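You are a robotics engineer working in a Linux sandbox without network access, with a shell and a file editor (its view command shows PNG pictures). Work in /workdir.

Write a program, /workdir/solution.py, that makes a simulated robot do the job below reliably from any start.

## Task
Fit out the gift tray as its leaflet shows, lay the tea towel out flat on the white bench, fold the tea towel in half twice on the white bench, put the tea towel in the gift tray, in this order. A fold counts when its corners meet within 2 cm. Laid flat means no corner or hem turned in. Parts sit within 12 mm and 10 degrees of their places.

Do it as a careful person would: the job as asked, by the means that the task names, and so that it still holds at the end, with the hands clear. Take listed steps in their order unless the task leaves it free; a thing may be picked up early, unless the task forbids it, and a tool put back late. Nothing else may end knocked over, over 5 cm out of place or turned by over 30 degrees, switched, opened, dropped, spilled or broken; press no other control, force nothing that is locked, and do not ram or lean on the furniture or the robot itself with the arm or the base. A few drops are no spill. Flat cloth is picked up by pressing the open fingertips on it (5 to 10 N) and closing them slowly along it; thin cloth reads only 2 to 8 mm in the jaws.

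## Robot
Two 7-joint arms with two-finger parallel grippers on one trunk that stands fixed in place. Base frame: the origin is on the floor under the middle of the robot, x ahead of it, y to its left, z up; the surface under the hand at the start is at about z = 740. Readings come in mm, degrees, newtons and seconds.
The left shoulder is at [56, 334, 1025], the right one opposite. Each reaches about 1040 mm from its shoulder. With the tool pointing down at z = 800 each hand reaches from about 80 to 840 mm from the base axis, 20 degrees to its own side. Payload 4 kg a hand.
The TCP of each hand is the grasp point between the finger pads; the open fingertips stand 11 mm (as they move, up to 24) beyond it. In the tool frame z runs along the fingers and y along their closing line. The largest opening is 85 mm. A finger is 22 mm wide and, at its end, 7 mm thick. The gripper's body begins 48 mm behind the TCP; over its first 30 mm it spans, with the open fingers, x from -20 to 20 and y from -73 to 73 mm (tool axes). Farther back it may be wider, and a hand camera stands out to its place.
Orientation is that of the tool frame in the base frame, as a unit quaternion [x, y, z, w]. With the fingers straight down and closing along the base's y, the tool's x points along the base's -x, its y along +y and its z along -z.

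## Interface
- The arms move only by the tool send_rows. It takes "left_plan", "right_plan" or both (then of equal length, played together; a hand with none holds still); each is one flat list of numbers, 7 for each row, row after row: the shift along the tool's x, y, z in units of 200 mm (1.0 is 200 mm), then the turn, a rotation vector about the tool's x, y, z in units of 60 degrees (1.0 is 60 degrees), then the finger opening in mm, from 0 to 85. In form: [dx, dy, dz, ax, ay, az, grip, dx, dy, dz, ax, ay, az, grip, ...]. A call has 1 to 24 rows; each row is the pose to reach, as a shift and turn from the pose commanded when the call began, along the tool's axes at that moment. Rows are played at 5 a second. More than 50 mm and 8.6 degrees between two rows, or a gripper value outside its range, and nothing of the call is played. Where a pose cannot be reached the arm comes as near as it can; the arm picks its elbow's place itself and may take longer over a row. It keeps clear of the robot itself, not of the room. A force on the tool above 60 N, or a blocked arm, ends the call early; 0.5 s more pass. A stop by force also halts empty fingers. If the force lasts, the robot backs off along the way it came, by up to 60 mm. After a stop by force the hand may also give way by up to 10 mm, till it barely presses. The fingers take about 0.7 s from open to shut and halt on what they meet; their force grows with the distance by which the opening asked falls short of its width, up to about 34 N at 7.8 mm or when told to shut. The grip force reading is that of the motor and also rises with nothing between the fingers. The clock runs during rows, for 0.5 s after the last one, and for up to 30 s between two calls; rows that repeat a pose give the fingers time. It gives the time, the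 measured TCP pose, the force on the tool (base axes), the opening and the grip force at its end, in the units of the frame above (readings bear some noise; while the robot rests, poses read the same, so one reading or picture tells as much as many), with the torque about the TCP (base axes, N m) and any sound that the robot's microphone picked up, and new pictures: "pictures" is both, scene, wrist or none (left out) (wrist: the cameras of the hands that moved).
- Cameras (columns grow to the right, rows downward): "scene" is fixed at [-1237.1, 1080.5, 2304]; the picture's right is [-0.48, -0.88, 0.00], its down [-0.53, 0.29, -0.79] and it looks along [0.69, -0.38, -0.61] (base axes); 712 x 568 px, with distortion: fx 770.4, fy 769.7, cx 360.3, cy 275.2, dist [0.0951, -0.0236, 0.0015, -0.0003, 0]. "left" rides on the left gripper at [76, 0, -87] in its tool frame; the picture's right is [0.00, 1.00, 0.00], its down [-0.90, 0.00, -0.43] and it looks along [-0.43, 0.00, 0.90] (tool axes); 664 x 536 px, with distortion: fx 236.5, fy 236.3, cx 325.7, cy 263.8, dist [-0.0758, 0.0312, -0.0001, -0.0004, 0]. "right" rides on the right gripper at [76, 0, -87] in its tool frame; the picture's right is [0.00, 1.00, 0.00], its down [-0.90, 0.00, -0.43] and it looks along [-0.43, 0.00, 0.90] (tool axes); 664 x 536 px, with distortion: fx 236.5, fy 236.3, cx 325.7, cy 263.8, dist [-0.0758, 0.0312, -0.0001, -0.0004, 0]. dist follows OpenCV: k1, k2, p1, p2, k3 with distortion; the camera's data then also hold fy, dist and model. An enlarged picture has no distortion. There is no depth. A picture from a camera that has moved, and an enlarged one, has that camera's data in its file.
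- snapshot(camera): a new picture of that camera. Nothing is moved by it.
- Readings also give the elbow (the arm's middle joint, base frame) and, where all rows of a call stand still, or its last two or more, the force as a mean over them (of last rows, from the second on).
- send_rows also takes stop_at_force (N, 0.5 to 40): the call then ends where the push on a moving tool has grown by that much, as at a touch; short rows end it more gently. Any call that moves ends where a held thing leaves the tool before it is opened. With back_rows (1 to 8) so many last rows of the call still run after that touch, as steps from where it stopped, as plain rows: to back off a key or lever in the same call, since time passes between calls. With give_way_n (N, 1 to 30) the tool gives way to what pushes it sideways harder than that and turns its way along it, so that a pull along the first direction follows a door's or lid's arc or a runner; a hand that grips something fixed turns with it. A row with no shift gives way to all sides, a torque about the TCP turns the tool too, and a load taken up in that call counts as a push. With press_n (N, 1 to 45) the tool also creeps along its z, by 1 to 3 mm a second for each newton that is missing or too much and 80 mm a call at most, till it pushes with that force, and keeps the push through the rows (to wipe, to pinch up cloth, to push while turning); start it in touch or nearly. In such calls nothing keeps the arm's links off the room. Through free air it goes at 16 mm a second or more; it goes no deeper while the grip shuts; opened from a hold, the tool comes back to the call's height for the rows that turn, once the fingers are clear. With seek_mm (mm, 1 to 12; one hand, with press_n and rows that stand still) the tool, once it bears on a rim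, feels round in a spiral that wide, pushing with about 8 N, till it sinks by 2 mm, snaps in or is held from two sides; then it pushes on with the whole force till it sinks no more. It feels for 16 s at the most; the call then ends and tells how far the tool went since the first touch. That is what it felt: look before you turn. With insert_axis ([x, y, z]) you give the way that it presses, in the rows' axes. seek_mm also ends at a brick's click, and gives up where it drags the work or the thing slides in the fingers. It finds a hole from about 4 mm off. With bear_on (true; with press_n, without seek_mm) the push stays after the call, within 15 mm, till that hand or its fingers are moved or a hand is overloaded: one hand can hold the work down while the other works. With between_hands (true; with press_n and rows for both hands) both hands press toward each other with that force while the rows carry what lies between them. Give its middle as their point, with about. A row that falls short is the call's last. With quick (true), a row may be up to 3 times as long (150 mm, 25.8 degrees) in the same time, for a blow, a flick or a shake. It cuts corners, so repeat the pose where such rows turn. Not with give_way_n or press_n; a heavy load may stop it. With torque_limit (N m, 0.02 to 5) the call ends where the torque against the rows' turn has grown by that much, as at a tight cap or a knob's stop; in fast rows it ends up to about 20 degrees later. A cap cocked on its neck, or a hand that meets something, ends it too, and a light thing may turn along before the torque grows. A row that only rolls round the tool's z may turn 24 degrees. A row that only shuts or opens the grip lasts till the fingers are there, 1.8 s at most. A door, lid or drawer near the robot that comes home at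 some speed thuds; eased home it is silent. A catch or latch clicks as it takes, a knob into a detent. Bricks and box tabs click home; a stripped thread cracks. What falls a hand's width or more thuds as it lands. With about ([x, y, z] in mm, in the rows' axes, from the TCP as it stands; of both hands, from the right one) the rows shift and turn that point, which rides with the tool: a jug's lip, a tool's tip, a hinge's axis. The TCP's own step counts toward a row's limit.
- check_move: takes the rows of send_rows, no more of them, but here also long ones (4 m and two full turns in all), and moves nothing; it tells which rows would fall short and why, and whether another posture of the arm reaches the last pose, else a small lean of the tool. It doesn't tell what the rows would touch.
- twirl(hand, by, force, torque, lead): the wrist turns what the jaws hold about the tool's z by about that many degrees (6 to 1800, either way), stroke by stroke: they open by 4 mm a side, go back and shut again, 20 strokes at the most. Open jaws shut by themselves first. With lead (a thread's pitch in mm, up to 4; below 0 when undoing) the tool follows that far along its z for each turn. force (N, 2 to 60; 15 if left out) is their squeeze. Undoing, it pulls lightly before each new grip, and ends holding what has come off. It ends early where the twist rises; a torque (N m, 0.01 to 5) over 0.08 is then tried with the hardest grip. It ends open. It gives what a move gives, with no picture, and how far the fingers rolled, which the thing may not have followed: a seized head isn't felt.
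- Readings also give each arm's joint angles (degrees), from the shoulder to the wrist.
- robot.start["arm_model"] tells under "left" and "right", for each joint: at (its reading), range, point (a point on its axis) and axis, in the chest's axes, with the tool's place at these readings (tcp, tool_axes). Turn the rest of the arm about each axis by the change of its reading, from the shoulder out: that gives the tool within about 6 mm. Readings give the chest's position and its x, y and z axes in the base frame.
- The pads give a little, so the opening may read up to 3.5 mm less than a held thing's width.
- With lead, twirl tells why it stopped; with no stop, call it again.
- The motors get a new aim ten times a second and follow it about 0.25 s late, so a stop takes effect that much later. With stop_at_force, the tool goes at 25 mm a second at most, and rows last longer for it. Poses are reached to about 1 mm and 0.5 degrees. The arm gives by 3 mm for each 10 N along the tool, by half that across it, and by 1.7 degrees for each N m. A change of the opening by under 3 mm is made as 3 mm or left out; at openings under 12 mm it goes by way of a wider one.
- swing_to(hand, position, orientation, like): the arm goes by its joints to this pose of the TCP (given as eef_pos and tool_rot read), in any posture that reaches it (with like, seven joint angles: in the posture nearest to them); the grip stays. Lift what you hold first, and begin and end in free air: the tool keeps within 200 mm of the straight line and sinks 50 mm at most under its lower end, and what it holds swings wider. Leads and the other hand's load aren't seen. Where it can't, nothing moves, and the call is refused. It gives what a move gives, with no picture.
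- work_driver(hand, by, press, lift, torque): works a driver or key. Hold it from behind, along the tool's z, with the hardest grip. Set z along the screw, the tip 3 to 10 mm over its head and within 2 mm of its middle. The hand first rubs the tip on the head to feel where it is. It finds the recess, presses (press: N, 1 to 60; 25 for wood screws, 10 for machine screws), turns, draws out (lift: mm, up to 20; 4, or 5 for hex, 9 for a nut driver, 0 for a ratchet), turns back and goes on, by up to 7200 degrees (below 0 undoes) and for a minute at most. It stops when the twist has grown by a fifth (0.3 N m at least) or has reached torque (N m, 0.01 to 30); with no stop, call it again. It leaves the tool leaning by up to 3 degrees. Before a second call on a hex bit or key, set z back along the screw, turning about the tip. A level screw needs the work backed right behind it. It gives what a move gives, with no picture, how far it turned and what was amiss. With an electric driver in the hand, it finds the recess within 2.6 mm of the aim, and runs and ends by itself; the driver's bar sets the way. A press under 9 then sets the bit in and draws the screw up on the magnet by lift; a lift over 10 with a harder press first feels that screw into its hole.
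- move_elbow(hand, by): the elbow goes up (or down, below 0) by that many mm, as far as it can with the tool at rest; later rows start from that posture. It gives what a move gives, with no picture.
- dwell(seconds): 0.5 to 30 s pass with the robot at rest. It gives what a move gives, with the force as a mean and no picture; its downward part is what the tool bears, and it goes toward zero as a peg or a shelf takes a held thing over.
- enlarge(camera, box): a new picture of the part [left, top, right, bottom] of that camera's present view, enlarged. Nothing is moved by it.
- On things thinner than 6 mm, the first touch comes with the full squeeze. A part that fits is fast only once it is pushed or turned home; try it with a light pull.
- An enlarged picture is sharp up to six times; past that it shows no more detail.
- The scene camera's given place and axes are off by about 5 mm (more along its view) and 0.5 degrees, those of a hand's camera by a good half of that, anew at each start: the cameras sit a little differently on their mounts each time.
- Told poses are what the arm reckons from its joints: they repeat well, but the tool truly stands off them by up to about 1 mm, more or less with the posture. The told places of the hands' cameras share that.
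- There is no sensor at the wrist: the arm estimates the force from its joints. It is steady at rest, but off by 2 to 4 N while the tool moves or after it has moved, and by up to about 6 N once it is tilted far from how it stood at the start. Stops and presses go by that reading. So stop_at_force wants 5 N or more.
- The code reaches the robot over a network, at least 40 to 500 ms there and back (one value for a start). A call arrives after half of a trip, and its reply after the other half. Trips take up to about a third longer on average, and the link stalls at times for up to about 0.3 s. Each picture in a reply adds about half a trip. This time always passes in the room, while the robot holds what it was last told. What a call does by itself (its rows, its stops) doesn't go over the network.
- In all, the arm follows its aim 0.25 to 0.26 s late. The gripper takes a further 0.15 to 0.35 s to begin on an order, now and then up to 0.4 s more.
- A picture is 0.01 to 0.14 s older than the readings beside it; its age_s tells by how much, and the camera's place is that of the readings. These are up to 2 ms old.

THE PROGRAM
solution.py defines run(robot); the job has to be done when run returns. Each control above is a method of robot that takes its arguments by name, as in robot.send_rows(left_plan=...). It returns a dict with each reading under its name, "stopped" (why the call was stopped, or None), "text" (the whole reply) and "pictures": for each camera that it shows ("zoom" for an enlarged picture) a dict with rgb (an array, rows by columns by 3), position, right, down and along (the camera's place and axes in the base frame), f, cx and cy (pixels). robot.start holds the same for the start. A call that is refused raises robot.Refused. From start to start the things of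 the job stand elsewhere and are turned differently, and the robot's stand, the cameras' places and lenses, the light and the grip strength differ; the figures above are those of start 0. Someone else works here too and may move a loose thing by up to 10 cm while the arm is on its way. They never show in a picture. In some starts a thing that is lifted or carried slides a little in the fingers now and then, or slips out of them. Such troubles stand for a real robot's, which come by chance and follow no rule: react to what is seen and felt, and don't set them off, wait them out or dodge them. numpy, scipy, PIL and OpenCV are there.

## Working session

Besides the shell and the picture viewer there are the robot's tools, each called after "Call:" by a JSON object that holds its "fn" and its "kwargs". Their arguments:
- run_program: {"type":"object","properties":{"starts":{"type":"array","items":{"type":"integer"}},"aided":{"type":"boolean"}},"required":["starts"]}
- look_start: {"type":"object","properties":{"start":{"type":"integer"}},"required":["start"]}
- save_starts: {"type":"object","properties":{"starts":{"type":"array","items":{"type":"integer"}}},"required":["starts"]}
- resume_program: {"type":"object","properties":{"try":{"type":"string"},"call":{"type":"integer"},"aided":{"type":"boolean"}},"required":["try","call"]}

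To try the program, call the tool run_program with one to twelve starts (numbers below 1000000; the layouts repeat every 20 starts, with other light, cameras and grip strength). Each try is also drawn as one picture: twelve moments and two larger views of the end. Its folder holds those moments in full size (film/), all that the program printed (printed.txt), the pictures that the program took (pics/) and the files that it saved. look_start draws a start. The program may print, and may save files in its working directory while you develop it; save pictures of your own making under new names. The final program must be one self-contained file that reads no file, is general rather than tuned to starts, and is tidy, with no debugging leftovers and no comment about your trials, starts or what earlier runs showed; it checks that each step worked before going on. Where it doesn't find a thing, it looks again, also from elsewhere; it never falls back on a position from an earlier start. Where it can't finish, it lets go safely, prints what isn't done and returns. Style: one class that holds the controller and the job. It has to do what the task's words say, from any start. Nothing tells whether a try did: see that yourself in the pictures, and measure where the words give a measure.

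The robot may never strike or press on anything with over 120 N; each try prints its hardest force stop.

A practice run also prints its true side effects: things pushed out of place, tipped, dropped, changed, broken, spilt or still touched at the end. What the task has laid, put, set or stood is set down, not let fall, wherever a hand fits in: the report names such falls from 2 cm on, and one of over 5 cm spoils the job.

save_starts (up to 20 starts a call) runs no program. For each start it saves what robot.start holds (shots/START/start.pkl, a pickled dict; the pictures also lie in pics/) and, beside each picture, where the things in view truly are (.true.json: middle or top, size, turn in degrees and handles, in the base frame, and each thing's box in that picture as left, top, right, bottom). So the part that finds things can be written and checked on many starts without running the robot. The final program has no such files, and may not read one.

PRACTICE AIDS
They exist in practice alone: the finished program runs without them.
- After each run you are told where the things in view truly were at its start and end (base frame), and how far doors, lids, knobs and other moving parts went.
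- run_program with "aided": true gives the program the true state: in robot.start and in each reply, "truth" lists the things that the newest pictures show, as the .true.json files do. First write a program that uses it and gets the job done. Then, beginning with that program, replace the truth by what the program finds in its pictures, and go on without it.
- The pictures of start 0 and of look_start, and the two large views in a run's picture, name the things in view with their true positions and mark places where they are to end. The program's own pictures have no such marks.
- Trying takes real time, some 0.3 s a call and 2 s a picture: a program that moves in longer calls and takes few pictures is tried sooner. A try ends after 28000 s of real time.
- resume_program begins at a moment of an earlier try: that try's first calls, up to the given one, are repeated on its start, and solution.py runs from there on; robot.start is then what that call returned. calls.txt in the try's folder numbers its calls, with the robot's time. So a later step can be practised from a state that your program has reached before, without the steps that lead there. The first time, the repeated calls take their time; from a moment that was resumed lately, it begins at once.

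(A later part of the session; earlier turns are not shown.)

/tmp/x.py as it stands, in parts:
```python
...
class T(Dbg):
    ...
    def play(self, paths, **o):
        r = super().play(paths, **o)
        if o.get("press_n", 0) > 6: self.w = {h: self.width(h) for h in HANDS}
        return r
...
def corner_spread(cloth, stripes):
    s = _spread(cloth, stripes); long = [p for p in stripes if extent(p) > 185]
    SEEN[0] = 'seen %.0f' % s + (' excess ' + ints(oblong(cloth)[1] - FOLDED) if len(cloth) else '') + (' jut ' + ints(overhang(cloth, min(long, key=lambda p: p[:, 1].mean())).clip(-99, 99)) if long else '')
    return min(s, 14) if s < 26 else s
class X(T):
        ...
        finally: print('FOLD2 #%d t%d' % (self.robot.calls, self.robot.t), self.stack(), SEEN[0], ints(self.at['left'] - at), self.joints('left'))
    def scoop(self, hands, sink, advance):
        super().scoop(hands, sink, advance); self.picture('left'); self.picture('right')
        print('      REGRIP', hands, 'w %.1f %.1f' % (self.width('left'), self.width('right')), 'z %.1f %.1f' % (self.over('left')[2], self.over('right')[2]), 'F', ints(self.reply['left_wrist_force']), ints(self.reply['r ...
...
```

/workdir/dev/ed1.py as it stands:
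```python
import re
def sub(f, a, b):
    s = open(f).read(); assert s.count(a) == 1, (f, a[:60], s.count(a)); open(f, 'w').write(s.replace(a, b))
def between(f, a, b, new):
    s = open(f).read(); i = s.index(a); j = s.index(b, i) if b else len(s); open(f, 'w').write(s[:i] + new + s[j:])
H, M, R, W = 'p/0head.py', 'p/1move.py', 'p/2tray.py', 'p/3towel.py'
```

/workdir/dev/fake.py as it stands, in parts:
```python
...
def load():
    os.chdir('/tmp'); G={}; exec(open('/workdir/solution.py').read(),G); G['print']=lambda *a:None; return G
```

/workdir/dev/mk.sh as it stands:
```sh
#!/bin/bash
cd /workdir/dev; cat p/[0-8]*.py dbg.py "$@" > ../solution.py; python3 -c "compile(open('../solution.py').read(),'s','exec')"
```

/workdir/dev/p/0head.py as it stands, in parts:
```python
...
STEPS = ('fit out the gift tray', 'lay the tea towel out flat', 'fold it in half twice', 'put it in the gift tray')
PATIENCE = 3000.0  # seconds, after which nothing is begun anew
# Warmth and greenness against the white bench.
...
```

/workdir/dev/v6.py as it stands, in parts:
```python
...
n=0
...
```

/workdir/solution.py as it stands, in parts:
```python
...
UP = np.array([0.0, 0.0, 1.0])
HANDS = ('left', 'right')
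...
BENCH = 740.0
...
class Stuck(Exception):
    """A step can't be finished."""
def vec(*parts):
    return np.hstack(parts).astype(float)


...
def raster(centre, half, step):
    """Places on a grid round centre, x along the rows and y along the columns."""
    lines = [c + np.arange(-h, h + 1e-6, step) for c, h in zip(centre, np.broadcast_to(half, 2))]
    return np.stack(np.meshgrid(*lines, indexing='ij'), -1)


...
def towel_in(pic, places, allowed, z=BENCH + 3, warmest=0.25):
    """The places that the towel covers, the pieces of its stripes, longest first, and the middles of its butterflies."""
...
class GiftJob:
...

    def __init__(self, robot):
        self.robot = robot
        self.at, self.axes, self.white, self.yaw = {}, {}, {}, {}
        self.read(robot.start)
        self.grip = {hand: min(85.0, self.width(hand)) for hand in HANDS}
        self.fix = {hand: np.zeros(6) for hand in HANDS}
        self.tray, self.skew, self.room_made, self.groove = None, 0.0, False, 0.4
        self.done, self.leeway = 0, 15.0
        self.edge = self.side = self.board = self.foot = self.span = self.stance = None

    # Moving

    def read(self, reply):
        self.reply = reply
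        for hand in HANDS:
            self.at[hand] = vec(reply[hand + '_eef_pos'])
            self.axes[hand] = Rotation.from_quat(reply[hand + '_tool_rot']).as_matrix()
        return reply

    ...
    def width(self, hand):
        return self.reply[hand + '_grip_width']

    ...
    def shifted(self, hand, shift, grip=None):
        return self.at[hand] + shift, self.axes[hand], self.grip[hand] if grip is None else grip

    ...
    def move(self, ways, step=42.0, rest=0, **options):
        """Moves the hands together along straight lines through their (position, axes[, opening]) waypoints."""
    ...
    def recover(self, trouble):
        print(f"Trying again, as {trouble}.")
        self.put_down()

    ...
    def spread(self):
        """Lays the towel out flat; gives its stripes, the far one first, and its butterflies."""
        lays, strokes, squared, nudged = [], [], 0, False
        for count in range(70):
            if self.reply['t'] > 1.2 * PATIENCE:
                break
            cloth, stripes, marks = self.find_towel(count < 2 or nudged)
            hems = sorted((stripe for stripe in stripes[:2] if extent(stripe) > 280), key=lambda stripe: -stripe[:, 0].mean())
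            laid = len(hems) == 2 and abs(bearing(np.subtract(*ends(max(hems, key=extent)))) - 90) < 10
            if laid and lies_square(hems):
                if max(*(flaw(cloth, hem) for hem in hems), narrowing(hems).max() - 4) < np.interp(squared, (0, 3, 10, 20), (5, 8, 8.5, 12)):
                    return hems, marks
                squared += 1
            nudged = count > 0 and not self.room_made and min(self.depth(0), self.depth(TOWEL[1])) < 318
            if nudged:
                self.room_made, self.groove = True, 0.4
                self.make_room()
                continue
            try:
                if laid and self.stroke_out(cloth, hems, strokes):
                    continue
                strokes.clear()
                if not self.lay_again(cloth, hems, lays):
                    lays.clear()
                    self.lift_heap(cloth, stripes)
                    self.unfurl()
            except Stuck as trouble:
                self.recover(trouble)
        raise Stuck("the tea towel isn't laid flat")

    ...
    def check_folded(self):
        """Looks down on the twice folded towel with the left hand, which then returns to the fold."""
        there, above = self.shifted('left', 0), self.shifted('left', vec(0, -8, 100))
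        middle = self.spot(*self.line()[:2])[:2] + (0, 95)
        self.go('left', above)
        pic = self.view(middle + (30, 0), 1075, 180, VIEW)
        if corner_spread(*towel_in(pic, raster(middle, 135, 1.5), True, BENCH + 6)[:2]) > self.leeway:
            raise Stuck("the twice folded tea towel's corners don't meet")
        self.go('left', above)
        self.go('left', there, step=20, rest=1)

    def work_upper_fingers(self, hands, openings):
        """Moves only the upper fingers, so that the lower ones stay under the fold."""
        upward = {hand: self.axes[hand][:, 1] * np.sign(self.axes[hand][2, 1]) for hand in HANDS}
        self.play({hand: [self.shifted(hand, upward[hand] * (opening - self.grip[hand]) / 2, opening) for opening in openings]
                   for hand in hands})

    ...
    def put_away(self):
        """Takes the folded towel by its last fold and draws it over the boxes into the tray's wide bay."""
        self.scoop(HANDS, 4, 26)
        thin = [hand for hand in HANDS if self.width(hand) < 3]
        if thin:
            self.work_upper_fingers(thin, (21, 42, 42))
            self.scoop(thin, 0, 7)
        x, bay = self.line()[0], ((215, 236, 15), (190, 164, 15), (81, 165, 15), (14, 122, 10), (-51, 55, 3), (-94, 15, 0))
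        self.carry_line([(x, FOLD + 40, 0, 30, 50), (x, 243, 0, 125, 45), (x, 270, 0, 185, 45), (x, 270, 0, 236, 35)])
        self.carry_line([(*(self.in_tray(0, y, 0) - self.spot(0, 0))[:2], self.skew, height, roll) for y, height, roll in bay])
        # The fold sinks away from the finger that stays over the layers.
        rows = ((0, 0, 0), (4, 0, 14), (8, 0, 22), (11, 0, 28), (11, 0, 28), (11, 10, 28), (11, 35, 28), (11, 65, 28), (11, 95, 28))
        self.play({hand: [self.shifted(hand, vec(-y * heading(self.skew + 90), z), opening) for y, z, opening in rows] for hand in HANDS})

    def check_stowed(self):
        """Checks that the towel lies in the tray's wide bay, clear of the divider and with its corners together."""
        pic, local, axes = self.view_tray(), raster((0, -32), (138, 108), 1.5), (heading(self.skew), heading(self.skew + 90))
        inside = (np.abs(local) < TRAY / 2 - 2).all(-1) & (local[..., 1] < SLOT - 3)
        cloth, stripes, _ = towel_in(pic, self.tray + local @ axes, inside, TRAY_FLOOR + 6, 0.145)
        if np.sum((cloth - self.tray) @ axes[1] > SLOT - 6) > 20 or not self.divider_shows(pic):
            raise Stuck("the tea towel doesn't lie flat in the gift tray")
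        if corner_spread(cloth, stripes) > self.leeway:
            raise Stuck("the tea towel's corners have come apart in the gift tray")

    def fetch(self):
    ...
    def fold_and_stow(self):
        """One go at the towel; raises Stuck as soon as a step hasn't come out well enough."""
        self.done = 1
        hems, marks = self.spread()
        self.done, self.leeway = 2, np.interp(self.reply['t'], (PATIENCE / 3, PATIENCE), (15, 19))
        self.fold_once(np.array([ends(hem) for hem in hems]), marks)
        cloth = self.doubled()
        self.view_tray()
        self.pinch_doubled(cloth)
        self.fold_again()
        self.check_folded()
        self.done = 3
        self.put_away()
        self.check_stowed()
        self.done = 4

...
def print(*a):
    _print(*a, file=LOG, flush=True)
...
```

```bash
cd /workdir; for s in 163 165; do echo "== $s"; cat runs/061_start$s/log.txt | cut -c1-190 | head -75; done
```

```text
== 163
#27 t65 lookl [219,214] a-6 []  m2 | 0.27 [[278,356,1],[173,262,1],[407,236,14],[329,391,16]] [140,173,63,235,176,202]
#31   pinch l [229,243] y246 l0 z1 w7.2>6.8
#47 t113  low l z1330 err [38,20,16] [-74,-14,-288]
#50   grab L258 w1.6
#68 t157  low r z1479 err [-3,-3,1] [-19,66,-461]
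#71   grab L452 w1.9
#88 t200  low l z1485 err [28,12,31] [-54,36,-491]
#91   grab L448 w7.2
#103 t238  low r z1464 err [4,-5,2] [-7,56,-421]
#106   grab L411 w2.4
#115 t277  low l z1524 err [8,12,2] [-69,-65,-488]
#118   grab L474 w1.6
      stretch 465 -> 498
      [pink [243 719 767] y-72 t0]
#131 t313 lookr [227,528] a-4 ['100/328', '329/99']  m9 | 0.54 [[251,182,1],[67,542,78],[275,384,1],[47,49,7]] [411,405,243,272,203,498]
#135   pinch r [57,79] y311 l0 z-0 w4.0>3.6
#141   pinch l [237,364] y144 l0 z-1 w3.6>2.9
      LAY -1
      stretch 333 -> 342
#156 t379 lookl [248,420] a-1 ['415/16', '372/56'] n[86,64] m10 | 0.72 [[235,33,1],[214,452,1],[71,448,9],[32,63,12]] [419,386,205,143,446,429]
#160   pinch l [244,390] y195 l0 z-0 w10.0>8.8 r [222,96] y175 l0 z-1 w3.1>2.9
      LAY 1
      stretch 287 -> 288
#173 t425 lookl [307,405] a1 ['413/15', '385/43'] n[23,1] m15 | 0.9 [[339,50,1],[307,463,1],[49,428,1],[27,50,5]] [414,378,312,260,476,498]
      STROKE smooth l[32,428]+[-1,36] r[47,67]+[-11,-18]
#180 t445 lookl [304,405] a-2 ['372/56', '385/43'] n[-3,2] m15 | 0.89 [[326,52,1],[307,463,1],[48,444,1],[13,78,3]] [411,367,314,259,480,484]
#184   pinch l [49,426] y189 l0 z0 w4.0>4.0
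#197 t493  low l z1495 err [0,1,1] [-19,-22,-450]
#200   grab L436 w1.9
#212 t527  low r z1496 err [1,2,2] [-59,35,-476]
#215   grab L465 w1.9
      stretch 455 -> 496
      [div [390 654 767] y-90 t3]
      [pink [235 721 767] y-72 t0]
#228 t564 lookr [236,535] a-2 ['424/6']  m9 | 0.54 [[52,38,5],[283,384,8],[61,553,93],[247,206,5]] [416,403,257,291,522,181]
#232   pinch r [64,68] y295 l0 z-1 w3.6>3.6
      [div [389 653 767] y-90 t0]
      [pink [238 723 767] y-72 t0]
      [div [389 655 767] y-90 t3]
#238   pinch l [251,369] y146 l0 z-1 w9.2>8.8
      LAY -1
      [div [389 653 767] y-90 t0]
      stretch 340 -> 341
#252 t628 lookl [243,433] a-4 ['427/1', '406/22'] n[85,85] m9 | 0.74 [[50,35,1],[78,448,9],[268,445,2],[232,16,4]] [414,430,183,190,464,458]
#256   pinch l [247,398] y175 l0 z-0 w2.9>2.9 r [224,61] y170 l1 z-1 w2.4>2.9
      LAY 1
      stretch 332 -> 333
#269 t675 lookl [311,431] a-0 ['430/0', '415/13'] n[-1,1] m15 | 0.99 [[23,44,7],[29,470,1],[337,472,3],[335,43,4]] [426,429,312,308,530,525]
      STROKE smooth l[44,438]+[-1,21] r[42,59]+[-1,-1]
#276 t693 lookl [308,426] a0 ['424/4', '414/14'] n[2,3] m15 | 0.98 [[21,47,4],[32,478,5],[332,473,3],[333,48,4]] [431,425,312,300,527,524]
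#280   pinch l [318,419] y182 l0 z-0 w2.9>2.9 r [317,107] y180 l9 z0 w1.9>1.6
      LAY 1
      stretch 306 -> 315
#294 t741 lookl [306,425] a1 ['411/17', '418/10'] n[2,4] m15 | 0.96 [[28,24,3],[26,455,2],[334,456,3],[340,45,3]] [431,411,312,308,529,516]
      STROKE smooth l[317,443]+[1,7] r[321,55]+[1,-21]
#301 t758 lookl [310,430] a1 ['429/1', '420/8'] n[2,2] m15 | 1.0 [[27,25,4],[26,455,2],[335,459,3],[339,30,2]] [430,429,312,309,532,527]
      STROKE smooth l[41,435]+[-1,16] r[47,39]+[-9,-1]
#308 t775 lookl [311,429] a0 ['424/4', '426/3'] n[1,-2] m15 | 0.99 [[20,27,3],[23,460,3],[335,458,3],[336,32,3]] [433,426,316,312,533,530]
FLAT t775 foot [ 14.  371.4] 0.99
      STROKE bring_in_reach l[318,200]+[0,-74] r[75,197]+[0,-74]
#315 t797 lookl [313,377] a-0 ['378/50', '321/107'] n[-2,-1] m14 | 0.89 [[20,5,2],[25,388,3],[336,388,3],[332,3,1]] [383,385,312,311,496,492]
#319   pinch l [318,175] y180 l0 z-0 w2.9>2.9 r [40,169] y180 l2 z-1 w8.4>2.4
      stretch 278 -> 287
#330 t840 lookl [314,215] a-1 ['210/218', '202/226']  m6 | 0.51 [[11,329,3],[17,326,5],[329,315,5],[327,321,1]] [7,7,316,312,318,310]
FOLD1 t840 true [-2,6] [-6,3]
   #336 short right [351. 276. 778.] for [351. 279. 791.] [65. 65.  2. 47. -2. 68. 25.]
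   #336 short left [358. 479. 786.] for [359. 479. 793.] [-55.  39. -22. 117.  -1.  37. -51.]
#336   pinch r [168,120] y268 l0 z-1 w4.8>4.8 l [175,316] y268 l18 z2 w3.6>3.6
#337 TRIAL w 3.6 r 4.8
FOLD2 #349 t893 worst 13 stack [[-4,13],[-4,14],[-4,5]] z [1,1,2,8] top 15 seen 7 excess [-1,5] jut [1,6] [0,1,-1] l[17,61,-27,85,51,86,-81]
      REGRIP ('left', 'right') w 5.2 3.1 z 8.7 7.0 F [-2,2,9] [0,5,6] worst 12 stack [[-3,12],[-3,13],[-3,3]] z [1,1,3,7] top 23
      LIFTED w 4.3 3.1 worst 35 stack [[-2,7],[3,19],[2,33]] z [101,97,101,115] top 250
STOWED #361 t917 worst 25 stack [[-8,24],[-5,27],[-5,23]] z [5,6,8,13] top 26 seen 5 excess [5,3] jut [2,1]
DONE t917
== 165
#27 t70 lookl [207,212] a0 []  m3 | 0.26 [[282,319,1],[206,197,1],[429,193,5],[363,360,1]] [143,179,90,223,193,226]
#31   pinch l [249,204] y243 l0 z1 w6.8>3.2
#47 t121  low l z1362 err [-2,0,2] [-1,-64,-340]
#50   grab L330 w1.9
#59 t154  low r z1524 err [3,1,3] [-79,-11,-493]
#62   grab L480 w1.6
      stretch 469 -> 494
      [div [486 558 767] y-89 t0]
#73 t186 lookr [243,498] a-2 ['308/120']  m8 | 0.55 [[284,243,1],[59,548,67],[266,374,1],[40,43,1]] [384,400,315,278,132,509]
#77   pinch r [247,261] y225 l16 z2 w4.3>2.4
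      LAY -1
      stretch 317 -> 350
#94 t235 lookl [244,437] a-1 ['429/1', '325/103'] n[51,97] m10 | 0.77 [[67,32,2],[59,436,40],[269,469,1],[245,33,1]] [405,436,178,216,481,445]
#98   pinch l [250,418] y176 l0 z-1 w2.4>2.4 r [227,81] y174 l0 z-1 w2.4>2.4
      LAY 1
      stretch 333 -> 334
#111 t282 lookl [309,436] a-1 ['430/0', '429/4'] n[-2,1] m15 | 1.0 [[25,36,4],[26,467,1],[342,474,5],[340,42,1]] [431,432,315,316,540,528]
FLAT t282 foot [ 15.  401.5] 1.0
#115   pinch l [320,257] y179 l0 z-1 w2.7>2.7 r [42,254] y179 l0 z-1 w2.7>2.7
      stretch 277 -> 286
#126 t327 lookl [316,216] a-1 ['213/215', '214/214']  m7 | 0.51 [[13,329,1],[20,318,3],[333,322,8],[329,328,3]] [13,8,316,313,320,309]
FOLD1 t327 true [-4,6] [-7,11]
   #132 short right [453. 176. 779.] for [454. 179. 791.] [54. 60.  4. 58. -4. 62. 40.]
   #132 short left [457. 378. 785.] for [460. 378. 792.] [-35.  42. -22. 110.  -4.  36. -68.]
#132   pinch r [171,121] y269 l0 z-1 w7.3>3.5 l [176,316] y269 l17 z2 w4.1>3.5
#133 TRIAL w 3.5 r 3.5
FOLD2 #145 t382 worst 11 stack [[1,8],[-3,11],[-7,1]] z [1,2,2,6] top 15 seen 7 excess [0,5] jut [0,7] [0,1,0] l[29,74,-14,45,41,99,-58]
      REGRIP ('left', 'right') w 4.3 4.3 z 7.4 7.2 F [0,-1,3] [-2,0,4] worst 11 stack [[2,7],[-5,12],[-9,2]] z [1,2,2,6] top 20
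      LIFTED w 3.5 4.3 worst 22 stack [[-1,7],[-10,14],[-14,15]] z [89,86,85,97] top 245
STOWED #157 t408 worst 29 stack [[0,17],[-11,23],[-19,22]] z [5,5,6,8] top 25 seen 7 excess [6,2] jut [-1,2]
DONE t408
#157 t408 !! once more
#165   pinch l [180,-158] y269 l0 z2 w4.1>4.1
#184 t470  low l z1292 err [-4,-2,1] [-13,-18,-262]
#187   grab L247 w2.4
#205 t513  low r z1369 err [82,-34,-78] [-79,31,-257]
#208   grab L322 w2.4
#236 t574 !! the hanging tea towel's lowest corner wasn't seen
#249 t619 lookl [128,193] a41 []  m1 | 0.15 [[227,172,4],[233,183,3],[169,243,2],[152,210,1]] [12,37,84,87,91,85]
#253   pinch l [127,251] y114 l0 z0 w4.9>4.3
#275 t676  low l z1210 err [87,32,-8] [-10,-71,-174]
#278   grab L199 w3.5
#296 t724  low r z1345 err [4,-2,2] [4,10,-318]
#299   grab L304 w1.6
#308 t764  low l z1524 err [2,7,8] [-22,-31,-494]
#311   grab L471 w1.9
      stretch 459 -> 500
#325 t801 lookr [219,512] a-5 ['194/234']  m6 | 0.43 [[96,35,1],[199,298,15],[63,551,66],[217,231,3]] [282,360,230,291,521,70]
#329   pinch r [94,79] y154 l0 z-1 w4.1>3.5
      [pink [351 649 767] y-107 t0]
#335   pinch l [132,382] y140 l0 z-1 w2.7>2.7
      LAY -1
      stretch 300 -> 365
TIME UP
```

```bash
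cd /workdir; grep -h -A14 "Traceback" runs/05*/log.txt runs/06*/log.txt runs/04[5-9]*/log.txt | grep "Error\|Refused\|Stuck\|error" | cut -c1-200 | sort | uniq -c | sort -rn | head -20; grep -h "efused" runs/05*/log.txt runs/06*/log.txt | cut -c1-140 | sed 's/#[0-9]*//' | sort | uniq -c | sort -rn | head; grep -h "passed its limit" runs/05[5-9]*/log.txt runs/06*/log.txt | wc -l
```

```text
      1 <run_path>.Stuck: the yellow box isn't at its place
      1     raise Stuck(f"the {colour} box isn't at its place")
     33    refused swing_to it found no way there; nothing moved
6
```

```bash
cd /workdir/dev; cat > e1.py <<'E'
from ed1 import *
between(W, '    def work_upper_fingers', '        x, bay = ', '''    def upward(self, hand):
        """The way from the lower finger to the upper one."""
        return self.axes[hand][:, 1] * np.sign(self.axes[hand][2, 1])

    def work_upper_fingers(self, hands, openings):
        """Moves only the upper fingers, so that the lower ones stay under the fold."""
        self.play({hand: [self.shifted(hand, self.upward(hand) * (opening - self.grip[hand]) / 2, opening) for opening in openings]
                   for hand in hands})

    def scoop(self):
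        """Grips the last fold: the upper fingers come straight down on it while the lower ones slide under it."""
        self.move({hand: [self.shifted(hand, -3 * UP)] for hand in HANDS})
        self.play({hand: [self.shifted(hand, self.upward(hand) * (1, 1, -1) * min(shut - 5, 42) / 2, max(0, 42 - shut))
                          for shut in range(6, 61, 6)] for hand in HANDS})
        thin = [hand for hand in HANDS if self.width(hand) < 3]
        if thin:
            self.work_upper_fingers(thin, (21, 42, 42))
            self.move({hand: [self.shifted(hand, vec(0, 6, 0))] for hand in thin}, step=5)
            self.work_upper_fingers(thin, (32, 21, 10, 0, 0, 0))

    def put_away(self):
        """Draws the folded towel, held by its last fold, over the boxes into the tray's wide bay."""
''')
sub(W, "        self.put_away()\n", "        self.scoop()\n        self.put_away()\n")
sub(W, '''        if corner_spread(*towel_in(pic, raster(middle, 135, 1.5), True, BENCH + 6)[:2]) > self.leeway:
            raise Stuck("the twice folded tea towel's corners don't meet")
''', '''        spread = corner_spread(*towel_in(pic, raster(middle, 135, 1.5), True, BENCH + 6)[:2])
        if spread > self.leeway - 4:
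            raise Stuck(f"the twice folded tea towel's corners don't meet ({spread:.0f} mm)")
''')
sub(W, '''        if corner_spread(cloth, stripes) > self.leeway:
            raise Stuck("the tea towel's corners have come apart in the gift tray")
''', '''        spread = corner_spread(cloth, stripes)
        if spread > self.leeway:
            raise Stuck(f"the tea towel's corners have come apart in the gift tray ({spread:.0f} mm)")
''')
sub(W, "np.interp(squared, (0, 3, 10, 20), (5, 8, 8.5, 12))", "np.interp(squared, (0, 2, 8, 16), (6, 8, 9, 12))")
sub(W, '''print(f"Trying again, as {trouble}.")''', '''print(f"At {self.reply['t']:.0f} s, {trouble}; trying again.")''')
E
python3 e1.py; sed -i 's/def scoop(self, hands, sink, advance):/def scoop(self):/; s/super().scoop(hands, sink, advance)/super().scoop()/; s/.      REGRIP., hands,/"      REGRIP",/' g10.py; cat fbase.py g10.py > /tmp/x.py; ./mk.sh /tmp/x.py; python3 t74.py 2>&1 | grep -v "pinch\|STROKE\|LAY\|stretch\|low\|grab" | cut -c1-200 | tail -8; cat p/*.py > ../solution.py; cd ..; python3 -m pyflakes solution.py 2>&1 | head; python3 - <<'E'
import re,ast
s=open('/workdir/solution.py').read(); t=ast.parse(s)
names=[n.name for n in ast.walk(t) if isinstance(n,ast.FunctionDef)]+[x.id for n in t.body if isinstance(n,ast.Assign) for x in ast.walk(n.targets[0]) if isinstance(x,ast.Name)]
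print([n for n in names if len(re.findall(r'\b%s\b'%n,s))<2])
attrs=set(re.findall(r'self\.(\w+)',s)); init=s[s.index('def __init__'):s.index('# Moving')]
print([a for a in attrs if a not in names and 'self.'+a not in init])
E
```

```text
STUCK once more
480 -130 340 left 375 1 (('travel:646', 'l'), (16, 37, [533, 104, 906])) (('shake_out:1281', 'l'), (18, 43, [581, -226, 962])) {} UP {}
STUCK once more
480 -80 400 left 382 1 (('shake_out:1281', 'l'), (21, 41, [582, -178, 962])) {} UP {}
STUCK once more
430 20 318 left 402 1 (('unfurl:1287', 'l'), (15, -52, [437, 427, 1142])) {} UP {'put_away:1453': 79, 'put_away:1454': 83}
STUCK once more
380 20 340 left 408 1 (('unfurl:1287', 'l'), (21, -46, [398, 432, 1083])) {} UP {'bring_in_reach:1367': 83, 'fold_once:1381': 99, 'put_away:1453': 72, 'put_away:1454': 79}
python3.13: No module named pyflakes
['run', '__init__']
['reply']
```

```bash
cd /workdir; cat dev/dbg.py | cut -c1-200; grep -c "truth\|debug" solution.py
```

```text
import pickle, time, sys
np.set_printoptions(precision=1, suppress=True, linewidth=200)
LOG = open('log.txt', 'w')
_print = print
def print(*a):
    _print(*a, file=LOG, flush=True)
SHORT = {'purple card divider': 'div', 'pink notelet box': 'pink', 'blue seal box': 'blue', 'yellow peg box': 'yellow', 'gift tray': 'tray', 'tea towel': 'towel', 'gift set leaflet': 'leaflet', 'gift 
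class Spy:
    def __init__(self, robot):
        self.r = robot; self.start = robot.start; self.Refused = robot.Refused; self.truth = {}; self.n = 0; self.tag = ''; self.calls = 0; self.job = None; self.t = 0
        self.take(robot.start)
    def take(self, r):
        self.t = r.get('t', self.t)
        for t in r.get('truth') or []:
            if 'centre' in t:
                o = self.truth.get(t['name'])
                if o and t['name'] != 'tea towel' and (np.linalg.norm(np.subtract(o['centre'], t['centre'])) > 2.5 or abs(o.get('tilt', 0) - t.get('tilt', 0)) > 2):
                    print('      [%s %s y%d t%d]' % (SHORT.get(t['name']), np.array(t['centre'], int), t.get('yaw', 0), t.get('tilt', 0)))
                self.truth[t['name']] = t
    def __getattr__(self, name):
        f = getattr(self.r, name)
        def call(**k):
            try: r = f(**k)
            except self.Refused as e:
                print('   refused', name, str(e)[:200]); raise
            self.take(r); self.calls += 1
            if time.time() - T0 > LIMIT: print("TIME UP"); raise SystemExit
            if r.get('stopped'): print('   #%d stopped:' % self.calls, r['stopped'][:110].split("; the comm")[0][8:])
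            for cam, p in (r.get('pictures') or {}).items():
                self.n += 1
                q = dict(p); q['rgb'] = cv2.imencode('.jpg', np.ascontiguousarray(p['rgb']), [cv2.IMWRITE_JPEG_QUALITY, 98, cv2.IMWRITE_JPEG_SAMPLING_FACTOR, cv2.IMWRITE_JPEG_SAMPLING_FACTOR_444])[1]
                keep = {a: b for a, b in vars(self.job).items() if a not in ('robot', 'reply')}
                pickle.dump(dict(pic=q, truth=dict(self.truth), tag=self.tag, args=k, job=keep, call=self.calls), open('cap%03d_%s.pkl' % (self.n, self.tag), 'wb'))
            return r
        return call
def brief(x):
    if isinstance(x, (tuple, list)): return '(' + ' '.join(brief(y) for y in x) + ')'
    if isinstance(x, dict): return '{..}' if 'rgb' in x or len(x) > 4 else '{' + ' '.join('%s:%s' % (k[0], brief(v)) for k, v in x.items()) + '}'
    if isinstance(x, np.ndarray): return str(x) if x.size < 5 else 'R(y%.1f t%.0f)' % (bearing(x[:, 0]), np.degrees(np.arccos(min(1, abs(x[2, 2]))))) if x.shape == (3, 3) else str(x.round().astype(int
    if isinstance(x, (float, np.floating)): return '%.1f' % x
    return str(x)[:60]
class Dbg(GiftJob):
    def __init__(self, robot):
        super().__init__(Spy(robot)); self.robot.job = self
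    def true(self, name): return self.robot.truth.get(name)
    def picture(self, hand, box=None):
        f = sys._getframe(1)
        while f.f_code.co_name in ('view', '<listcomp>', 'traced', 'overviews'): f = f.f_back
        self.robot.tag = f.f_code.co_name.replace('_', '')
        return super().picture(hand, box)
    def scene(self, tag):
        self.robot.tag = tag; self.robot.snapshot(camera='scene')
    def show(self, tag, h):
        s = self.reply
        print('#%d' % self.robot.calls, tag, 't', s['t'], h[0], self.tip(h).round(1), 'F', s[h + '_wrist_force'], 'w', s[h + '_grip_width'], 'gf', s[h + '_grasp_force'])
    def play(self, paths, **o):
        ok = super().play(paths, **o)
        if not ok and not self.reply['stopped']:
            for h, p in paths.items(): print('   #%d short' % self.robot.calls, h, self.at[h].round(), 'for', p[-1][0].round(), np.round(self.reply[h + '_joint angles']))
        return ok
    def corners(self):
        t = self.true('tea towel')
        if not t: return
        c = np.array(t['own_corners'])
        print('     true', c.astype(int).tolist(), t['lies_open'], 'top', t['top_z'])
        return c
def trace(*names):
    for n in names:
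        def make(n):
            f = getattr(Dbg, n)
            def traced(self, *a, **k):
                r = f(self, *a, **k)
                print('#%d t%d' % (self.robot.calls, self.robot.t), n, brief(a)[:110], '->', brief(r)[:150], *(('tray', self.tray, brief(self.skew)) if n in ('rim_seen', 'survey') else ()))
                return r
            setattr(Dbg, n, traced)
        make(n)
T0, LIMIT = time.time(), 2400
0
```

```bash
cd /workdir/dev; sed -i 's/^PATIENCE = 3000.0/PATIENCE = 2700.0/' p/0head.py; cat p/*.py > ../solution.py; cp ../solution.py ../dev/sol_062.py; grep -n "PATIENCE" ../solution.py
```

```text
39:PATIENCE = 2700.0  # seconds, after which nothing is begun anew
1332:            if self.reply['t'] > 1.2 * PATIENCE:
1500:        self.done, self.leeway = 2, np.interp(self.reply['t'], (PATIENCE / 3, PATIENCE), (15, 19))
1524:                if self.reply['t'] > PATIENCE or not goes_left:
```

Call:
{"fn": "run_program", "kwargs": {"starts": [200,201,202,203,204,205,206,207,208,209,210,211]}}

```text
start 200: the program ran to its end; ended at 575 s after 247 calls; force stops 0; side effects: none; picture: runs/062_start200/film.png
truly, at the start (base frame, mm): purple card divider middle [435.0, 565.0, 767.0], turned -90.0 degrees; pink notelet box middle [294.0, 671.0, 767.0], turned 38.0 degrees; blue seal box middle [546.0, 678.0, 767.0], turned -105.0 degrees; yellow peg box middle [435.0, 655.0, 767.0], turned 71.0 degrees; tea towel middle [421.0, 298.0, 757.0], its own corners [[379.0, 374.0, 741.0], [311.0, 245.0, 741.0], [547.0, 250.0, 741.0], [455.0, 422.0, 741.0]], 27% lying open; white bench top [630.0, 230.0, 740.0], turned -90.0 degrees; gift tray top [430.0, -112.0, 744.0], turned -90.0 degrees; gift parts board middle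 [435.0, 610.0, 748.0], turned -90.0 degrees; gift tray middle [430.0, -80.0, 755.0], turned -90.0 degrees; gift set leaflet middle [752.0, 215.0, 873.0], turned -77.0 degrees
truly, at the end (base frame, mm): purple card divider middle [430.0, -11.0, 765.0], turned -90.0 degrees; pink notelet box middle [506.0, 24.0, 765.0], turned 90.0 degrees; blue seal box middle [413.0, 23.0, 765.0], turned -90.0 degrees; yellow peg box middle [338.0, 23.0, 765.0], turned 90.0 degrees; tea towel middle [433.0, -112.0, 748.0], its own corners [[538.0, -50.0, 745.0], [537.0, -36.0, 745.0], [535.0, -34.0, 746.0], [533.0, -34.0, 750.0]], 25% lying open; white bench top [630.0, 230.0, 740.0], turned -90.0 degrees; gift tray top [431.0, -113.0, 744.0], turned -90.0 degrees; gift tray middle [431.0, -82.0, 755.0], turned -90.0 degrees

start 201: the program ran to its end; ended at 2917 s after 1149 calls; force stops 0; side effects: none; picture: runs/062_start201/film.png
truly, at the start (base frame, mm): purple card divider middle [385.0, 515.0, 767.0], turned -90.0 degrees; pink notelet box middle [224.0, 636.0, 766.0], turned 0.0 degrees; blue seal box middle [555.0, 630.0, 766.0], turned -89.0 degrees; yellow peg box middle [328.0, 617.0, 767.0], turned 101.0 degrees; tea towel middle [463.0, 239.0, 758.0], its own corners [[431.0, 316.0, 741.0], [356.0, 193.0, 741.0], [577.0, 201.0, 764.0], [492.0, 347.0, 741.0]], 26% lying open; white bench top [580.0, 180.0, 740.0], turned -90.0 degrees; gift tray top [380.0, -162.0, 744.0], turned -90.0 degrees; gift tray middle [380.0, -130.0, 755.0], turned -90.0 degrees; gift set leaflet middle [674.0, 243.0, 873.0], turned -102.0 degrees; gift parts board middle [385.0, 560.0, 748.0], turned -90.0 degrees
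truly, at the end (base frame, mm): purple card divider middle [381.0, -64.0, 765.0], turned -90.0 degrees; pink notelet box middle [456.0, -32.0, 765.0], turned 90.0 degrees; blue seal box middle [363.0, -30.0, 765.0], turned -90.0 degrees; yellow peg box middle [288.0, -29.0, 765.0], turned 91.0 degrees; tea towel middle [364.0, 257.0, 767.0], its own corners [[326.0, 314.0, 741.0], [358.0, 319.0, 742.0], [387.0, 285.0, 741.0], [351.0, 247.0, 741.0]], 13% lying open; white bench top [580.0, 180.0, 740.0], turned -90.0 degrees; gift tray top [380.0, -166.0, 744.0], turned -90.0 degrees; gift tray middle [380.0, -135.0, 755.0], turned -90.0 degrees; gift parts board middle [384.0, 562.0, 748.0], turned -89.0 degrees
At 771 s, the tea towel was lost on the way; trying again.
At 1387 s, the twice folded tea towel's corners don't meet (51 mm); trying again.
At 1978 s, the twice folded tea towel's corners don't meet (52 mm); trying again.
At 2075 s, the hanging tea towel's lowest corner wasn't seen; trying again.
At 2476 s, the tea towel was lost on the way; trying again.
Stopped: the tea towel was lost on the way. Not done: fold it in half twice, put it in the gift tray.

start 202: the program ran to its end; ended at 843 s after 399 calls; force stops 0; side effects: none; picture: runs/062_start202/film.png
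truly, at the start (base frame, mm): purple card divider middle [387.0, 601.0, 767.0], turned -92.0 degrees; pink notelet box middle [252.0, 705.0, 767.0], turned -6.0 degrees; blue seal box middle [545.0, 705.0, 767.0], turned 108.0 degrees; yellow peg box middle [338.0, 694.0, 767.0], turned -23.0 degrees; tea towel middle [399.0, 358.0, 757.0], its own corners [[361.0, 432.0, 741.0], [284.0, 304.0, 741.0], [514.0, 323.0, 741.0], [405.0, 467.0, 741.0]], 27% lying open; white bench top [580.0, 280.0, 740.0], turned -90.0 degrees; gift tray top [380.0, -62.0, 744.0], turned -90.0 degrees; gift tray middle [380.0, -30.0, 755.0], turned -90.0 degrees; gift parts board middle [389.0, 646.0, 748.0], turned -92.0 degrees; gift set leaflet middle [657.0, 279.0, 873.0], turned -89.0 degrees
truly, at the end (base frame, mm): purple card divider middle [380.0, 40.0, 765.0], turned -89.0 degrees; pink notelet box middle [455.0, 75.0, 765.0], turned -88.0 degrees; blue seal box middle [361.0, 74.0, 765.0], turned 93.0 degrees; yellow peg box middle [287.0, 73.0, 765.0], turned -89.0 degrees; tea towel middle [381.0, -61.0, 748.0], its own corners [[487.0, 7.0, 746.0], [481.0, 19.0, 745.0], [483.0, 21.0, 749.0], [482.0, 17.0, 750.0]], 27% lying open; white bench top [580.0, 280.0, 740.0], turned -90.0 degrees; gift tray top [381.0, -63.0, 744.0], turned -89.0 degrees; gift tray middle [381.0, -31.0, 755.0], turned -89.0 degrees; gift set leaflet middle [657.0, 279.0, 873.0], turned -89.0 degrees
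At 405 s, the tea towel was lost on the way; trying again.

start 203: the program ran to its end; ended at 592 s after 262 calls; force stops 0; side effects: none; picture: runs/062_start203/film.png
truly, at the start (base frame, mm): purple card divider middle [390.0, 654.0, 767.0], turned -90.0 degrees; pink notelet box middle [251.0, 717.0, 767.0], turned -72.0 degrees; blue seal box middle [549.0, 777.0, 766.0], turned 9.0 degrees; yellow peg box middle [454.0, 711.0, 767.0], turned -50.0 degrees; tea towel middle [476.0, 426.0, 760.0], its own corners [[461.0, 511.0, 741.0], [356.0, 417.0, 741.0], [590.0, 391.0, 754.0], [512.0, 546.0, 756.0]], 27% lying open; white bench top [580.0, 330.0, 740.0], turned -90.0 degrees; gift tray top [380.0, -12.0, 744.0], turned -90.0 degrees; gift tray middle [380.0, 20.0, 755.0], turned -90.0 degrees; gift parts board middle [389.0, 699.0, 748.0], turned -90.0 degrees; gift set leaflet middle [683.0, 383.0, 873.0], turned -98.0 degrees
truly, at the end (base frame, mm): purple card divider middle [380.0, 89.0, 765.0], turned -90.0 degrees; pink notelet box middle [457.0, 124.0, 765.0], turned -90.0 degrees; blue seal box middle [364.0, 124.0, 765.0], turned 90.0 degrees; yellow peg box middle [289.0, 125.0, 765.0], turned -90.0 degrees; tea towel middle [381.0, -10.0, 748.0], its own corners [[483.0, 69.0, 747.0], [484.0, 63.0, 749.0], [487.0, 55.0, 745.0], [484.0, 69.0, 745.0]], 27% lying open; white bench top [580.0, 330.0, 740.0], turned -90.0 degrees; gift tray top [379.0, -13.0, 744.0], turned -90.0 degrees; gift tray middle [380.0, 19.0, 755.0], turned -90.0 degrees

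start 204: the program ran to its end; ended at 559 s after 244 calls; force stops 0; side effects: none; picture: runs/062_start204/film.png
truly, at the start (base frame, mm): purple card divider middle [420.0, 568.0, 767.0], turned -93.0 degrees; pink notelet box middle [322.0, 677.0, 767.0], turned -20.0 degrees; blue seal box middle [567.0, 686.0, 766.0], turned 140.0 degrees; yellow peg box middle [436.0, 644.0, 767.0], turned -93.0 degrees; tea towel middle [547.0, 297.0, 761.0], its own corners [[534.0, 381.0, 741.0], [440.0, 273.0, 741.0], [644.0, 228.0, 780.0], [614.0, 407.0, 743.0]], 26% lying open; white bench top [630.0, 230.0, 740.0], turned -90.0 degrees; gift tray top [430.0, -112.0, 744.0], turned -90.0 degrees; gift tray middle [430.0, -80.0, 755.0], turned -90.0 degrees; gift set leaflet middle [716.0, 154.0, 873.0], turned -95.0 degrees; gift parts board middle [423.0, 612.0, 748.0], turned -93.0 degrees
truly, at the end (base frame, mm): purple card divider middle [428.0, -11.0, 765.0], turned -90.0 degrees; pink notelet box middle [505.0, 23.0, 765.0], turned -90.0 degrees; blue seal box middle [412.0, 22.0, 765.0], turned 90.0 degrees; yellow peg box middle [336.0, 22.0, 765.0], turned -90.0 degrees; tea towel middle [432.0, -111.0, 748.0], its own corners [[536.0, -33.0, 747.0], [529.0, -36.0, 750.0], [535.0, -44.0, 745.0], [538.0, -33.0, 745.0]], 25% lying open; white bench top [630.0, 230.0, 740.0], turned -90.0 degrees; gift tray top [428.0, -113.0, 744.0], turned -90.0 degrees; gift tray middle [428.0, -81.0, 755.0], turned -90.0 degrees; gift set leaflet middle [716.0, 154.0, 873.0], turned -95.0 degrees

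start 205: the program ran to its end; ended at 516 s after 252 calls; force stops 0; side effects: none; picture: runs/062_start205/film.png
truly, at the start (base frame, mm): purple card divider middle [486.0, 558.0, 767.0], turned -89.0 degrees; pink notelet box middle [344.0, 643.0, 767.0], turned -121.0 degrees; blue seal box middle [580.0, 651.0, 767.0], turned -179.0 degrees; yellow peg box middle [497.0, 635.0, 767.0], turned -89.0 degrees; tea towel middle [596.0, 299.0, 759.0], its own corners [[564.0, 374.0, 741.0], [488.0, 252.0, 741.0], [711.0, 248.0, 745.0], [645.0, 415.0, 741.0]], 26% lying open; white bench top [680.0, 230.0, 740.0], turned -90.0 degrees; gift tray top [480.0, -112.0, 744.0], turned -90.0 degrees; gift tray middle [480.0, -80.0, 755.0], turned -90.0 degrees; gift set leaflet middle [805.0, 221.0, 873.0], turned -99.0 degrees
truly, at the end (base frame, mm): purple card divider middle [479.0, -12.0, 765.0], turned -89.0 degrees; pink notelet box middle [556.0, 23.0, 765.0], turned -88.0 degrees; blue seal box middle [462.0, 21.0, 765.0], turned -89.0 degrees; yellow peg box middle [387.0, 20.0, 765.0], turned -87.0 degrees; tea towel middle [487.0, -113.0, 748.0], its own corners [[593.0, -35.0, 747.0], [582.0, -34.0, 749.0], [596.0, -50.0, 745.0], [590.0, -37.0, 745.0]], 27% lying open; gift tray top [482.0, -114.0, 744.0], turned -89.0 degrees; gift tray middle [481.0, -83.0, 755.0], turned -89.0 degrees

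start 206: the program ran to its end; ended at 430 s after 208 calls; force stops 0; side effects: gt pegs broken; picture: runs/062_start206/film.png
truly, at the start (base frame, mm): purple card divider middle [385.0, 515.0, 767.0], turned -90.0 degrees; pink notelet box middle [256.0, 636.0, 766.0], turned 66.0 degrees; blue seal box middle [500.0, 592.0, 767.0], turned -90.0 degrees; yellow peg box middle [397.0, 592.0, 767.0], turned -90.0 degrees; tea towel middle [479.0, 262.0, 760.0], its own corners [[459.0, 340.0, 741.0], [364.0, 233.0, 741.0], [579.0, 193.0, 757.0], [516.0, 361.0, 741.0]], 24% lying open; white bench top [580.0, 180.0, 740.0], turned -90.0 degrees; gift tray top [380.0, -162.0, 744.0], turned -90.0 degrees; gift tray middle [380.0, -130.0, 755.0], turned -90.0 degrees; gift set leaflet middle [681.0, 163.0, 873.0], turned -74.0 degrees; gift parts board middle [385.0, 560.0, 748.0], turned -90.0 degrees
truly, at the end (base frame, mm): purple card divider middle [387.0, -60.0, 765.0], turned -91.0 degrees; pink notelet box middle [462.0, -25.0, 765.0], turned 90.0 degrees; blue seal box middle [369.0, -25.0, 765.0], turned -91.0 degrees; yellow peg box middle [347.0, 554.0, 767.0], turned -87.0 degrees; tea towel middle [479.0, 262.0, 760.0], its own corners [[459.0, 340.0, 741.0], [364.0, 233.0, 741.0], [579.0, 193.0, 757.0], [516.0, 361.0, 741.0]], 24% lying open; white bench top [580.0, 180.0, 740.0], turned -90.0 degrees; gift tray top [386.0, -162.0, 744.0], turned -91.0 degrees; gift tray middle [386.0, -130.0, 755.0], turned -91.0 degrees; gift parts board middle [385.0, 560.0, 748.0], turned -90.0 degrees
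Stopped: the yellow box isn't at its place. Not done: fit out the gift tray, lay the tea towel out flat, fold it in half twice, put it in the gift tray.

start 207: the program ran to its end; ended at 647 s after 295 calls; force stops 0; side effects: none; picture: runs/062_start207/film.png
truly, at the start (base frame, mm): purple card divider middle [385.0, 515.0, 767.0], turned -90.0 degrees; pink notelet box middle [257.0, 634.0, 767.0], turned 38.0 degrees; blue seal box middle [543.0, 641.0, 766.0], turned 116.0 degrees; yellow peg box middle [397.0, 592.0, 767.0], turned -90.0 degrees; tea towel middle [511.0, 217.0, 761.0], its own corners [[491.0, 306.0, 741.0], [403.0, 190.0, 741.0], [574.0, 176.0, 791.0], [546.0, 328.0, 743.0]], 22% lying open; gift tray top [380.0, -162.0, 744.0], turned -90.0 degrees; gift parts board middle [385.0, 560.0, 748.0], turned -90.0 degrees; gift tray middle [380.0, -130.0, 755.0], turned -90.0 degrees; gift set leaflet middle [665.0, 109.0, 873.0], turned -90.0 degrees
truly, at the end (base frame, mm): purple card divider middle [383.0, -59.0, 765.0], turned -90.0 degrees; pink notelet box middle [459.0, -26.0, 765.0], turned 90.0 degrees; blue seal box middle [366.0, -25.0, 765.0], turned 90.0 degrees; yellow peg box middle [292.0, -26.0, 765.0], turned -91.0 degrees; tea towel middle [374.0, -167.0, 749.0], its own corners [[469.0, -95.0, 745.0], [465.0, -85.0, 745.0], [479.0, -83.0, 749.0], [467.0, -94.0, 756.0]], 26% lying open; white bench top [580.0, 180.0, 740.0], turned -90.0 degrees; gift tray top [382.0, -161.0, 744.0], turned -90.0 degrees; gift tray middle [382.0, -130.0, 755.0], turned -90.0 degrees; gift set leaflet middle [665.0, 109.0, 873.0], turned -90.0 degrees

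start 208: the program ran to its end; ended at 2758 s after 1191 calls; force stops 0; side effects: none; picture: runs/062_start208/film.png
truly, at the start (base frame, mm): purple card divider middle [433.0, 515.0, 767.0], turned -84.0 degrees; pink notelet box middle [325.0, 581.0, 767.0], turned -84.0 degrees; blue seal box middle [523.0, 626.0, 767.0], turned 170.0 degrees; yellow peg box middle [437.0, 592.0, 767.0], turned -84.0 degrees; tea towel middle [479.0, 272.0, 762.0], its own corners [[464.0, 355.0, 741.0], [371.0, 254.0, 741.0], [587.0, 215.0, 750.0], [538.0, 392.0, 741.0]], 29% lying open; white bench top [630.0, 180.0, 740.0], turned -90.0 degrees; gift tray top [430.0, -162.0, 744.0], turned -90.0 degrees; gift tray middle [430.0, -130.0, 755.0], turned -90.0 degrees; gift set leaflet middle [681.0, 237.0, 873.0], turned -87.0 degrees; gift parts board middle [428.0, 559.0, 748.0], turned -84.0 degrees
truly, at the end (base frame, mm): purple card divider middle [430.0, -61.0, 765.0], turned -90.0 degrees; pink notelet box middle [506.0, -28.0, 765.0], turned -88.0 degrees; blue seal box middle [412.0, -27.0, 765.0], turned 93.0 degrees; yellow peg box middle [338.0, -28.0, 765.0], turned -92.0 degrees; tea towel middle [400.0, -142.0, 757.0], its own corners [[370.0, -15.0, 800.0], [543.0, -102.0, 745.0], [523.0, -71.0, 750.0], [350.0, -23.0, 787.0]], 31% lying open; white bench top [630.0, 180.0, 740.0], turned -90.0 degrees; gift tray top [430.0, -163.0, 744.0], turned -90.0 degrees; gift tray middle [430.0, -132.0, 755.0], turned -90.0 degrees; gift parts board middle [428.0, 559.0, 748.0], turned -84.0 degrees
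At 394 s, the tea towel was lost on the way; trying again.
At 952 s, the tea towel wasn't pinched up; trying again.
At 1138 s, the tea towel wasn't pinched up; trying again.
At 1246 s, opposite corners of the tea towel weren't found; trying again.
At 1721 s, the twice folded tea towel's corners don't meet (71 mm); trying again.
At 2061 s, the tea towel's corners have come apart in the gift tray (29 mm); trying again.
At 2286 s, the tea towel was lost on the way; trying again.
At 2348 s, the hanging tea towel's lowest corner wasn't seen; trying again.
Stopped: the tea towel doesn't lie flat in the gift tray. Not done: put it in the gift tray.

start 209: the program ran to its end; ended at 2916 s after 1109 calls; force stops 0; side effects: none; picture: runs/062_start209/film.png
truly, at the start (base frame, mm): purple card divider middle [387.0, 651.0, 767.0], turned -92.0 degrees; pink notelet box middle [267.0, 740.0, 767.0], turned 8.0 degrees; blue seal box middle [505.0, 750.0, 767.0], turned -120.0 degrees; yellow peg box middle [366.0, 705.0, 767.0], turned -166.0 degrees; tea towel middle [412.0, 384.0, 754.0], its own corners [[371.0, 464.0, 741.0], [300.0, 344.0, 741.0], [546.0, 329.0, 741.0], [460.0, 511.0, 745.0]], 31% lying open; white bench top [580.0, 330.0, 740.0], turned -90.0 degrees; gift tray top [380.0, -12.0, 744.0], turned -90.0 degrees; gift tray middle [380.0, 20.0, 755.0], turned -90.0 degrees; gift parts board middle [388.0, 696.0, 748.0], turned -92.0 degrees
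truly, at the end (base frame, mm): purple card divider middle [380.0, 88.0, 765.0], turned -89.0 degrees; pink notelet box middle [455.0, 124.0, 765.0], turned 91.0 degrees; blue seal box middle [361.0, 123.0, 765.0], turned -89.0 degrees; yellow peg box middle [286.0, 120.0, 765.0], turned -89.0 degrees; tea towel middle [353.0, -2.0, 756.0], its own corners [[354.0, 114.0, 802.0], [484.0, 37.0, 745.0], [448.0, 83.0, 745.0], [356.0, 125.0, 804.0]], 32% lying open; gift tray top [381.0, -14.0, 744.0], turned -89.0 degrees; gift parts board middle [388.0, 698.0, 748.0], turned -91.0 degrees
At 603 s, the tea towel lies out of reach; trying again.
At 1126 s, the hanging tea towel's lowest corner wasn't gripped; trying again.
At 1530 s, the twice folded tea towel's corners don't meet (51 mm); trying again.
At 2026 s, the twice folded tea towel's corners don't meet (40 mm); trying again.
Stopped: the tea towel doesn't lie flat in the gift tray. Not done: put it in the gift tray.

start 210: the program ran to its end; ended at 594 s after 262 calls; force stops 0; side effects: none; picture: runs/062_start210/film.png
truly, at the start (base frame, mm): purple card divider middle [410.0, 594.0, 767.0], turned -82.0 degrees; pink notelet box middle [257.0, 692.0, 767.0], turned -99.0 degrees; blue seal box middle [546.0, 733.0, 767.0], turned 144.0 degrees; yellow peg box middle [441.0, 702.0, 767.0], turned 73.0 degrees; tea towel middle [506.0, 337.0, 764.0], its own corners [[480.0, 414.0, 741.0], [396.0, 298.0, 741.0], [609.0, 277.0, 808.0], [537.0, 457.0, 754.0]], 23% lying open; white bench top [580.0, 280.0, 740.0], turned -90.0 degrees; gift tray top [380.0, -62.0, 744.0], turned -90.0 degrees; gift tray middle [380.0, -30.0, 755.0], turned -90.0 degrees; gift set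 leaflet middle [669.0, 287.0, 873.0], turned -78.0 degrees; gift parts board middle [403.0, 638.0, 748.0], turned -82.0 degrees
truly, at the end (base frame, mm): purple card divider middle [387.0, 38.0, 765.0], turned -90.0 degrees; pink notelet box middle [464.0, 70.0, 765.0], turned -90.0 degrees; blue seal box middle [371.0, 72.0, 765.0], turned 89.0 degrees; yellow peg box middle [296.0, 72.0, 765.0], turned 91.0 degrees; tea towel middle [393.0, -66.0, 748.0], its own corners [[499.0, 9.0, 746.0], [495.0, 7.0, 756.0], [501.0, -3.0, 745.0], [501.0, 7.0, 745.0]], 26% lying open; white bench top [580.0, 280.0, 740.0], turned -90.0 degrees; gift tray top [386.0, -64.0, 744.0], turned -90.0 degrees; gift tray middle [386.0, -33.0, 755.0], turned -90.0 degrees

start 211: the program ran to its end; ended at 1506 s after 701 calls; force stops 0; side effects: none; picture: runs/062_start211/film.png
truly, at the start (base frame, mm): purple card divider middle [498.0, 581.0, 767.0], turned -87.0 degrees; pink notelet box middle [386.0, 673.0, 767.0], turned -22.0 degrees; blue seal box middle [637.0, 655.0, 767.0], turned -112.0 degrees; yellow peg box middle [510.0, 682.0, 767.0], turned 85.0 degrees; tea towel middle [563.0, 305.0, 755.0], its own corners [[542.0, 392.0, 741.0], [435.0, 292.0, 741.0], [684.0, 249.0, 741.0], [631.0, 422.0, 743.0]], 30% lying open; white bench top [680.0, 230.0, 740.0], turned -90.0 degrees; gift tray top [480.0, -112.0, 744.0], turned -90.0 degrees; gift tray middle [480.0, -80.0, 755.0], turned -90.0 degrees; gift parts board middle [496.0, 626.0, 748.0], turned -87.0 degrees; gift set leaflet middle [805.0, 112.0, 873.0], turned -87.0 degrees
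truly, at the end (base frame, mm): purple card divider middle [494.0, -8.0, 765.0], turned -92.0 degrees; pink notelet box middle [565.0, 18.0, 765.0], turned -93.0 degrees; blue seal box middle [473.0, 26.0, 765.0], turned -92.0 degrees; yellow peg box middle [402.0, 28.0, 765.0], turned 88.0 degrees; tea towel middle [491.0, -109.0, 748.0], its own corners [[598.0, -35.0, 752.0], [588.0, -37.0, 753.0], [601.0, -49.0, 745.0], [596.0, -35.0, 746.0]], 25% lying open; white bench top [680.0, 230.0, 740.0], turned -90.0 degrees; gift tray top [492.0, -110.0, 744.0], turned -92.0 degrees; gift tray middle [493.0, -79.0, 755.0], turned -92.0 degrees; gift set leaflet middle [805.0, 112.0, 873.0], turned -87.0 degrees
truly, parts that move: brown carton left bottom flap turns from 90 (shut) to 0 (open) degrees: 0 at the start, 0 to 0 on the way, 0 at the end; brown carton front bottom flap turns from 90 (shut) to 0 (open) degrees: 0 at the start, 0 to 0 on the way, 0 at the end; brown carton back bottom flap turns from 90 (shut) to 0 (open) degrees: 0 at the start, 0 to 0 on the way, 0 at the end; brown carton right bottom flap turns from 90 (shut) to 0 (open) degrees: -0 at the start, -0 to -0 on the way, -0 at the end
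At 332 s, the hanging tea towel's lowest corner wasn't gripped; trying again.
At 810 s, the hanging tea towel's lowest corner wasn't gripped; trying again.
```

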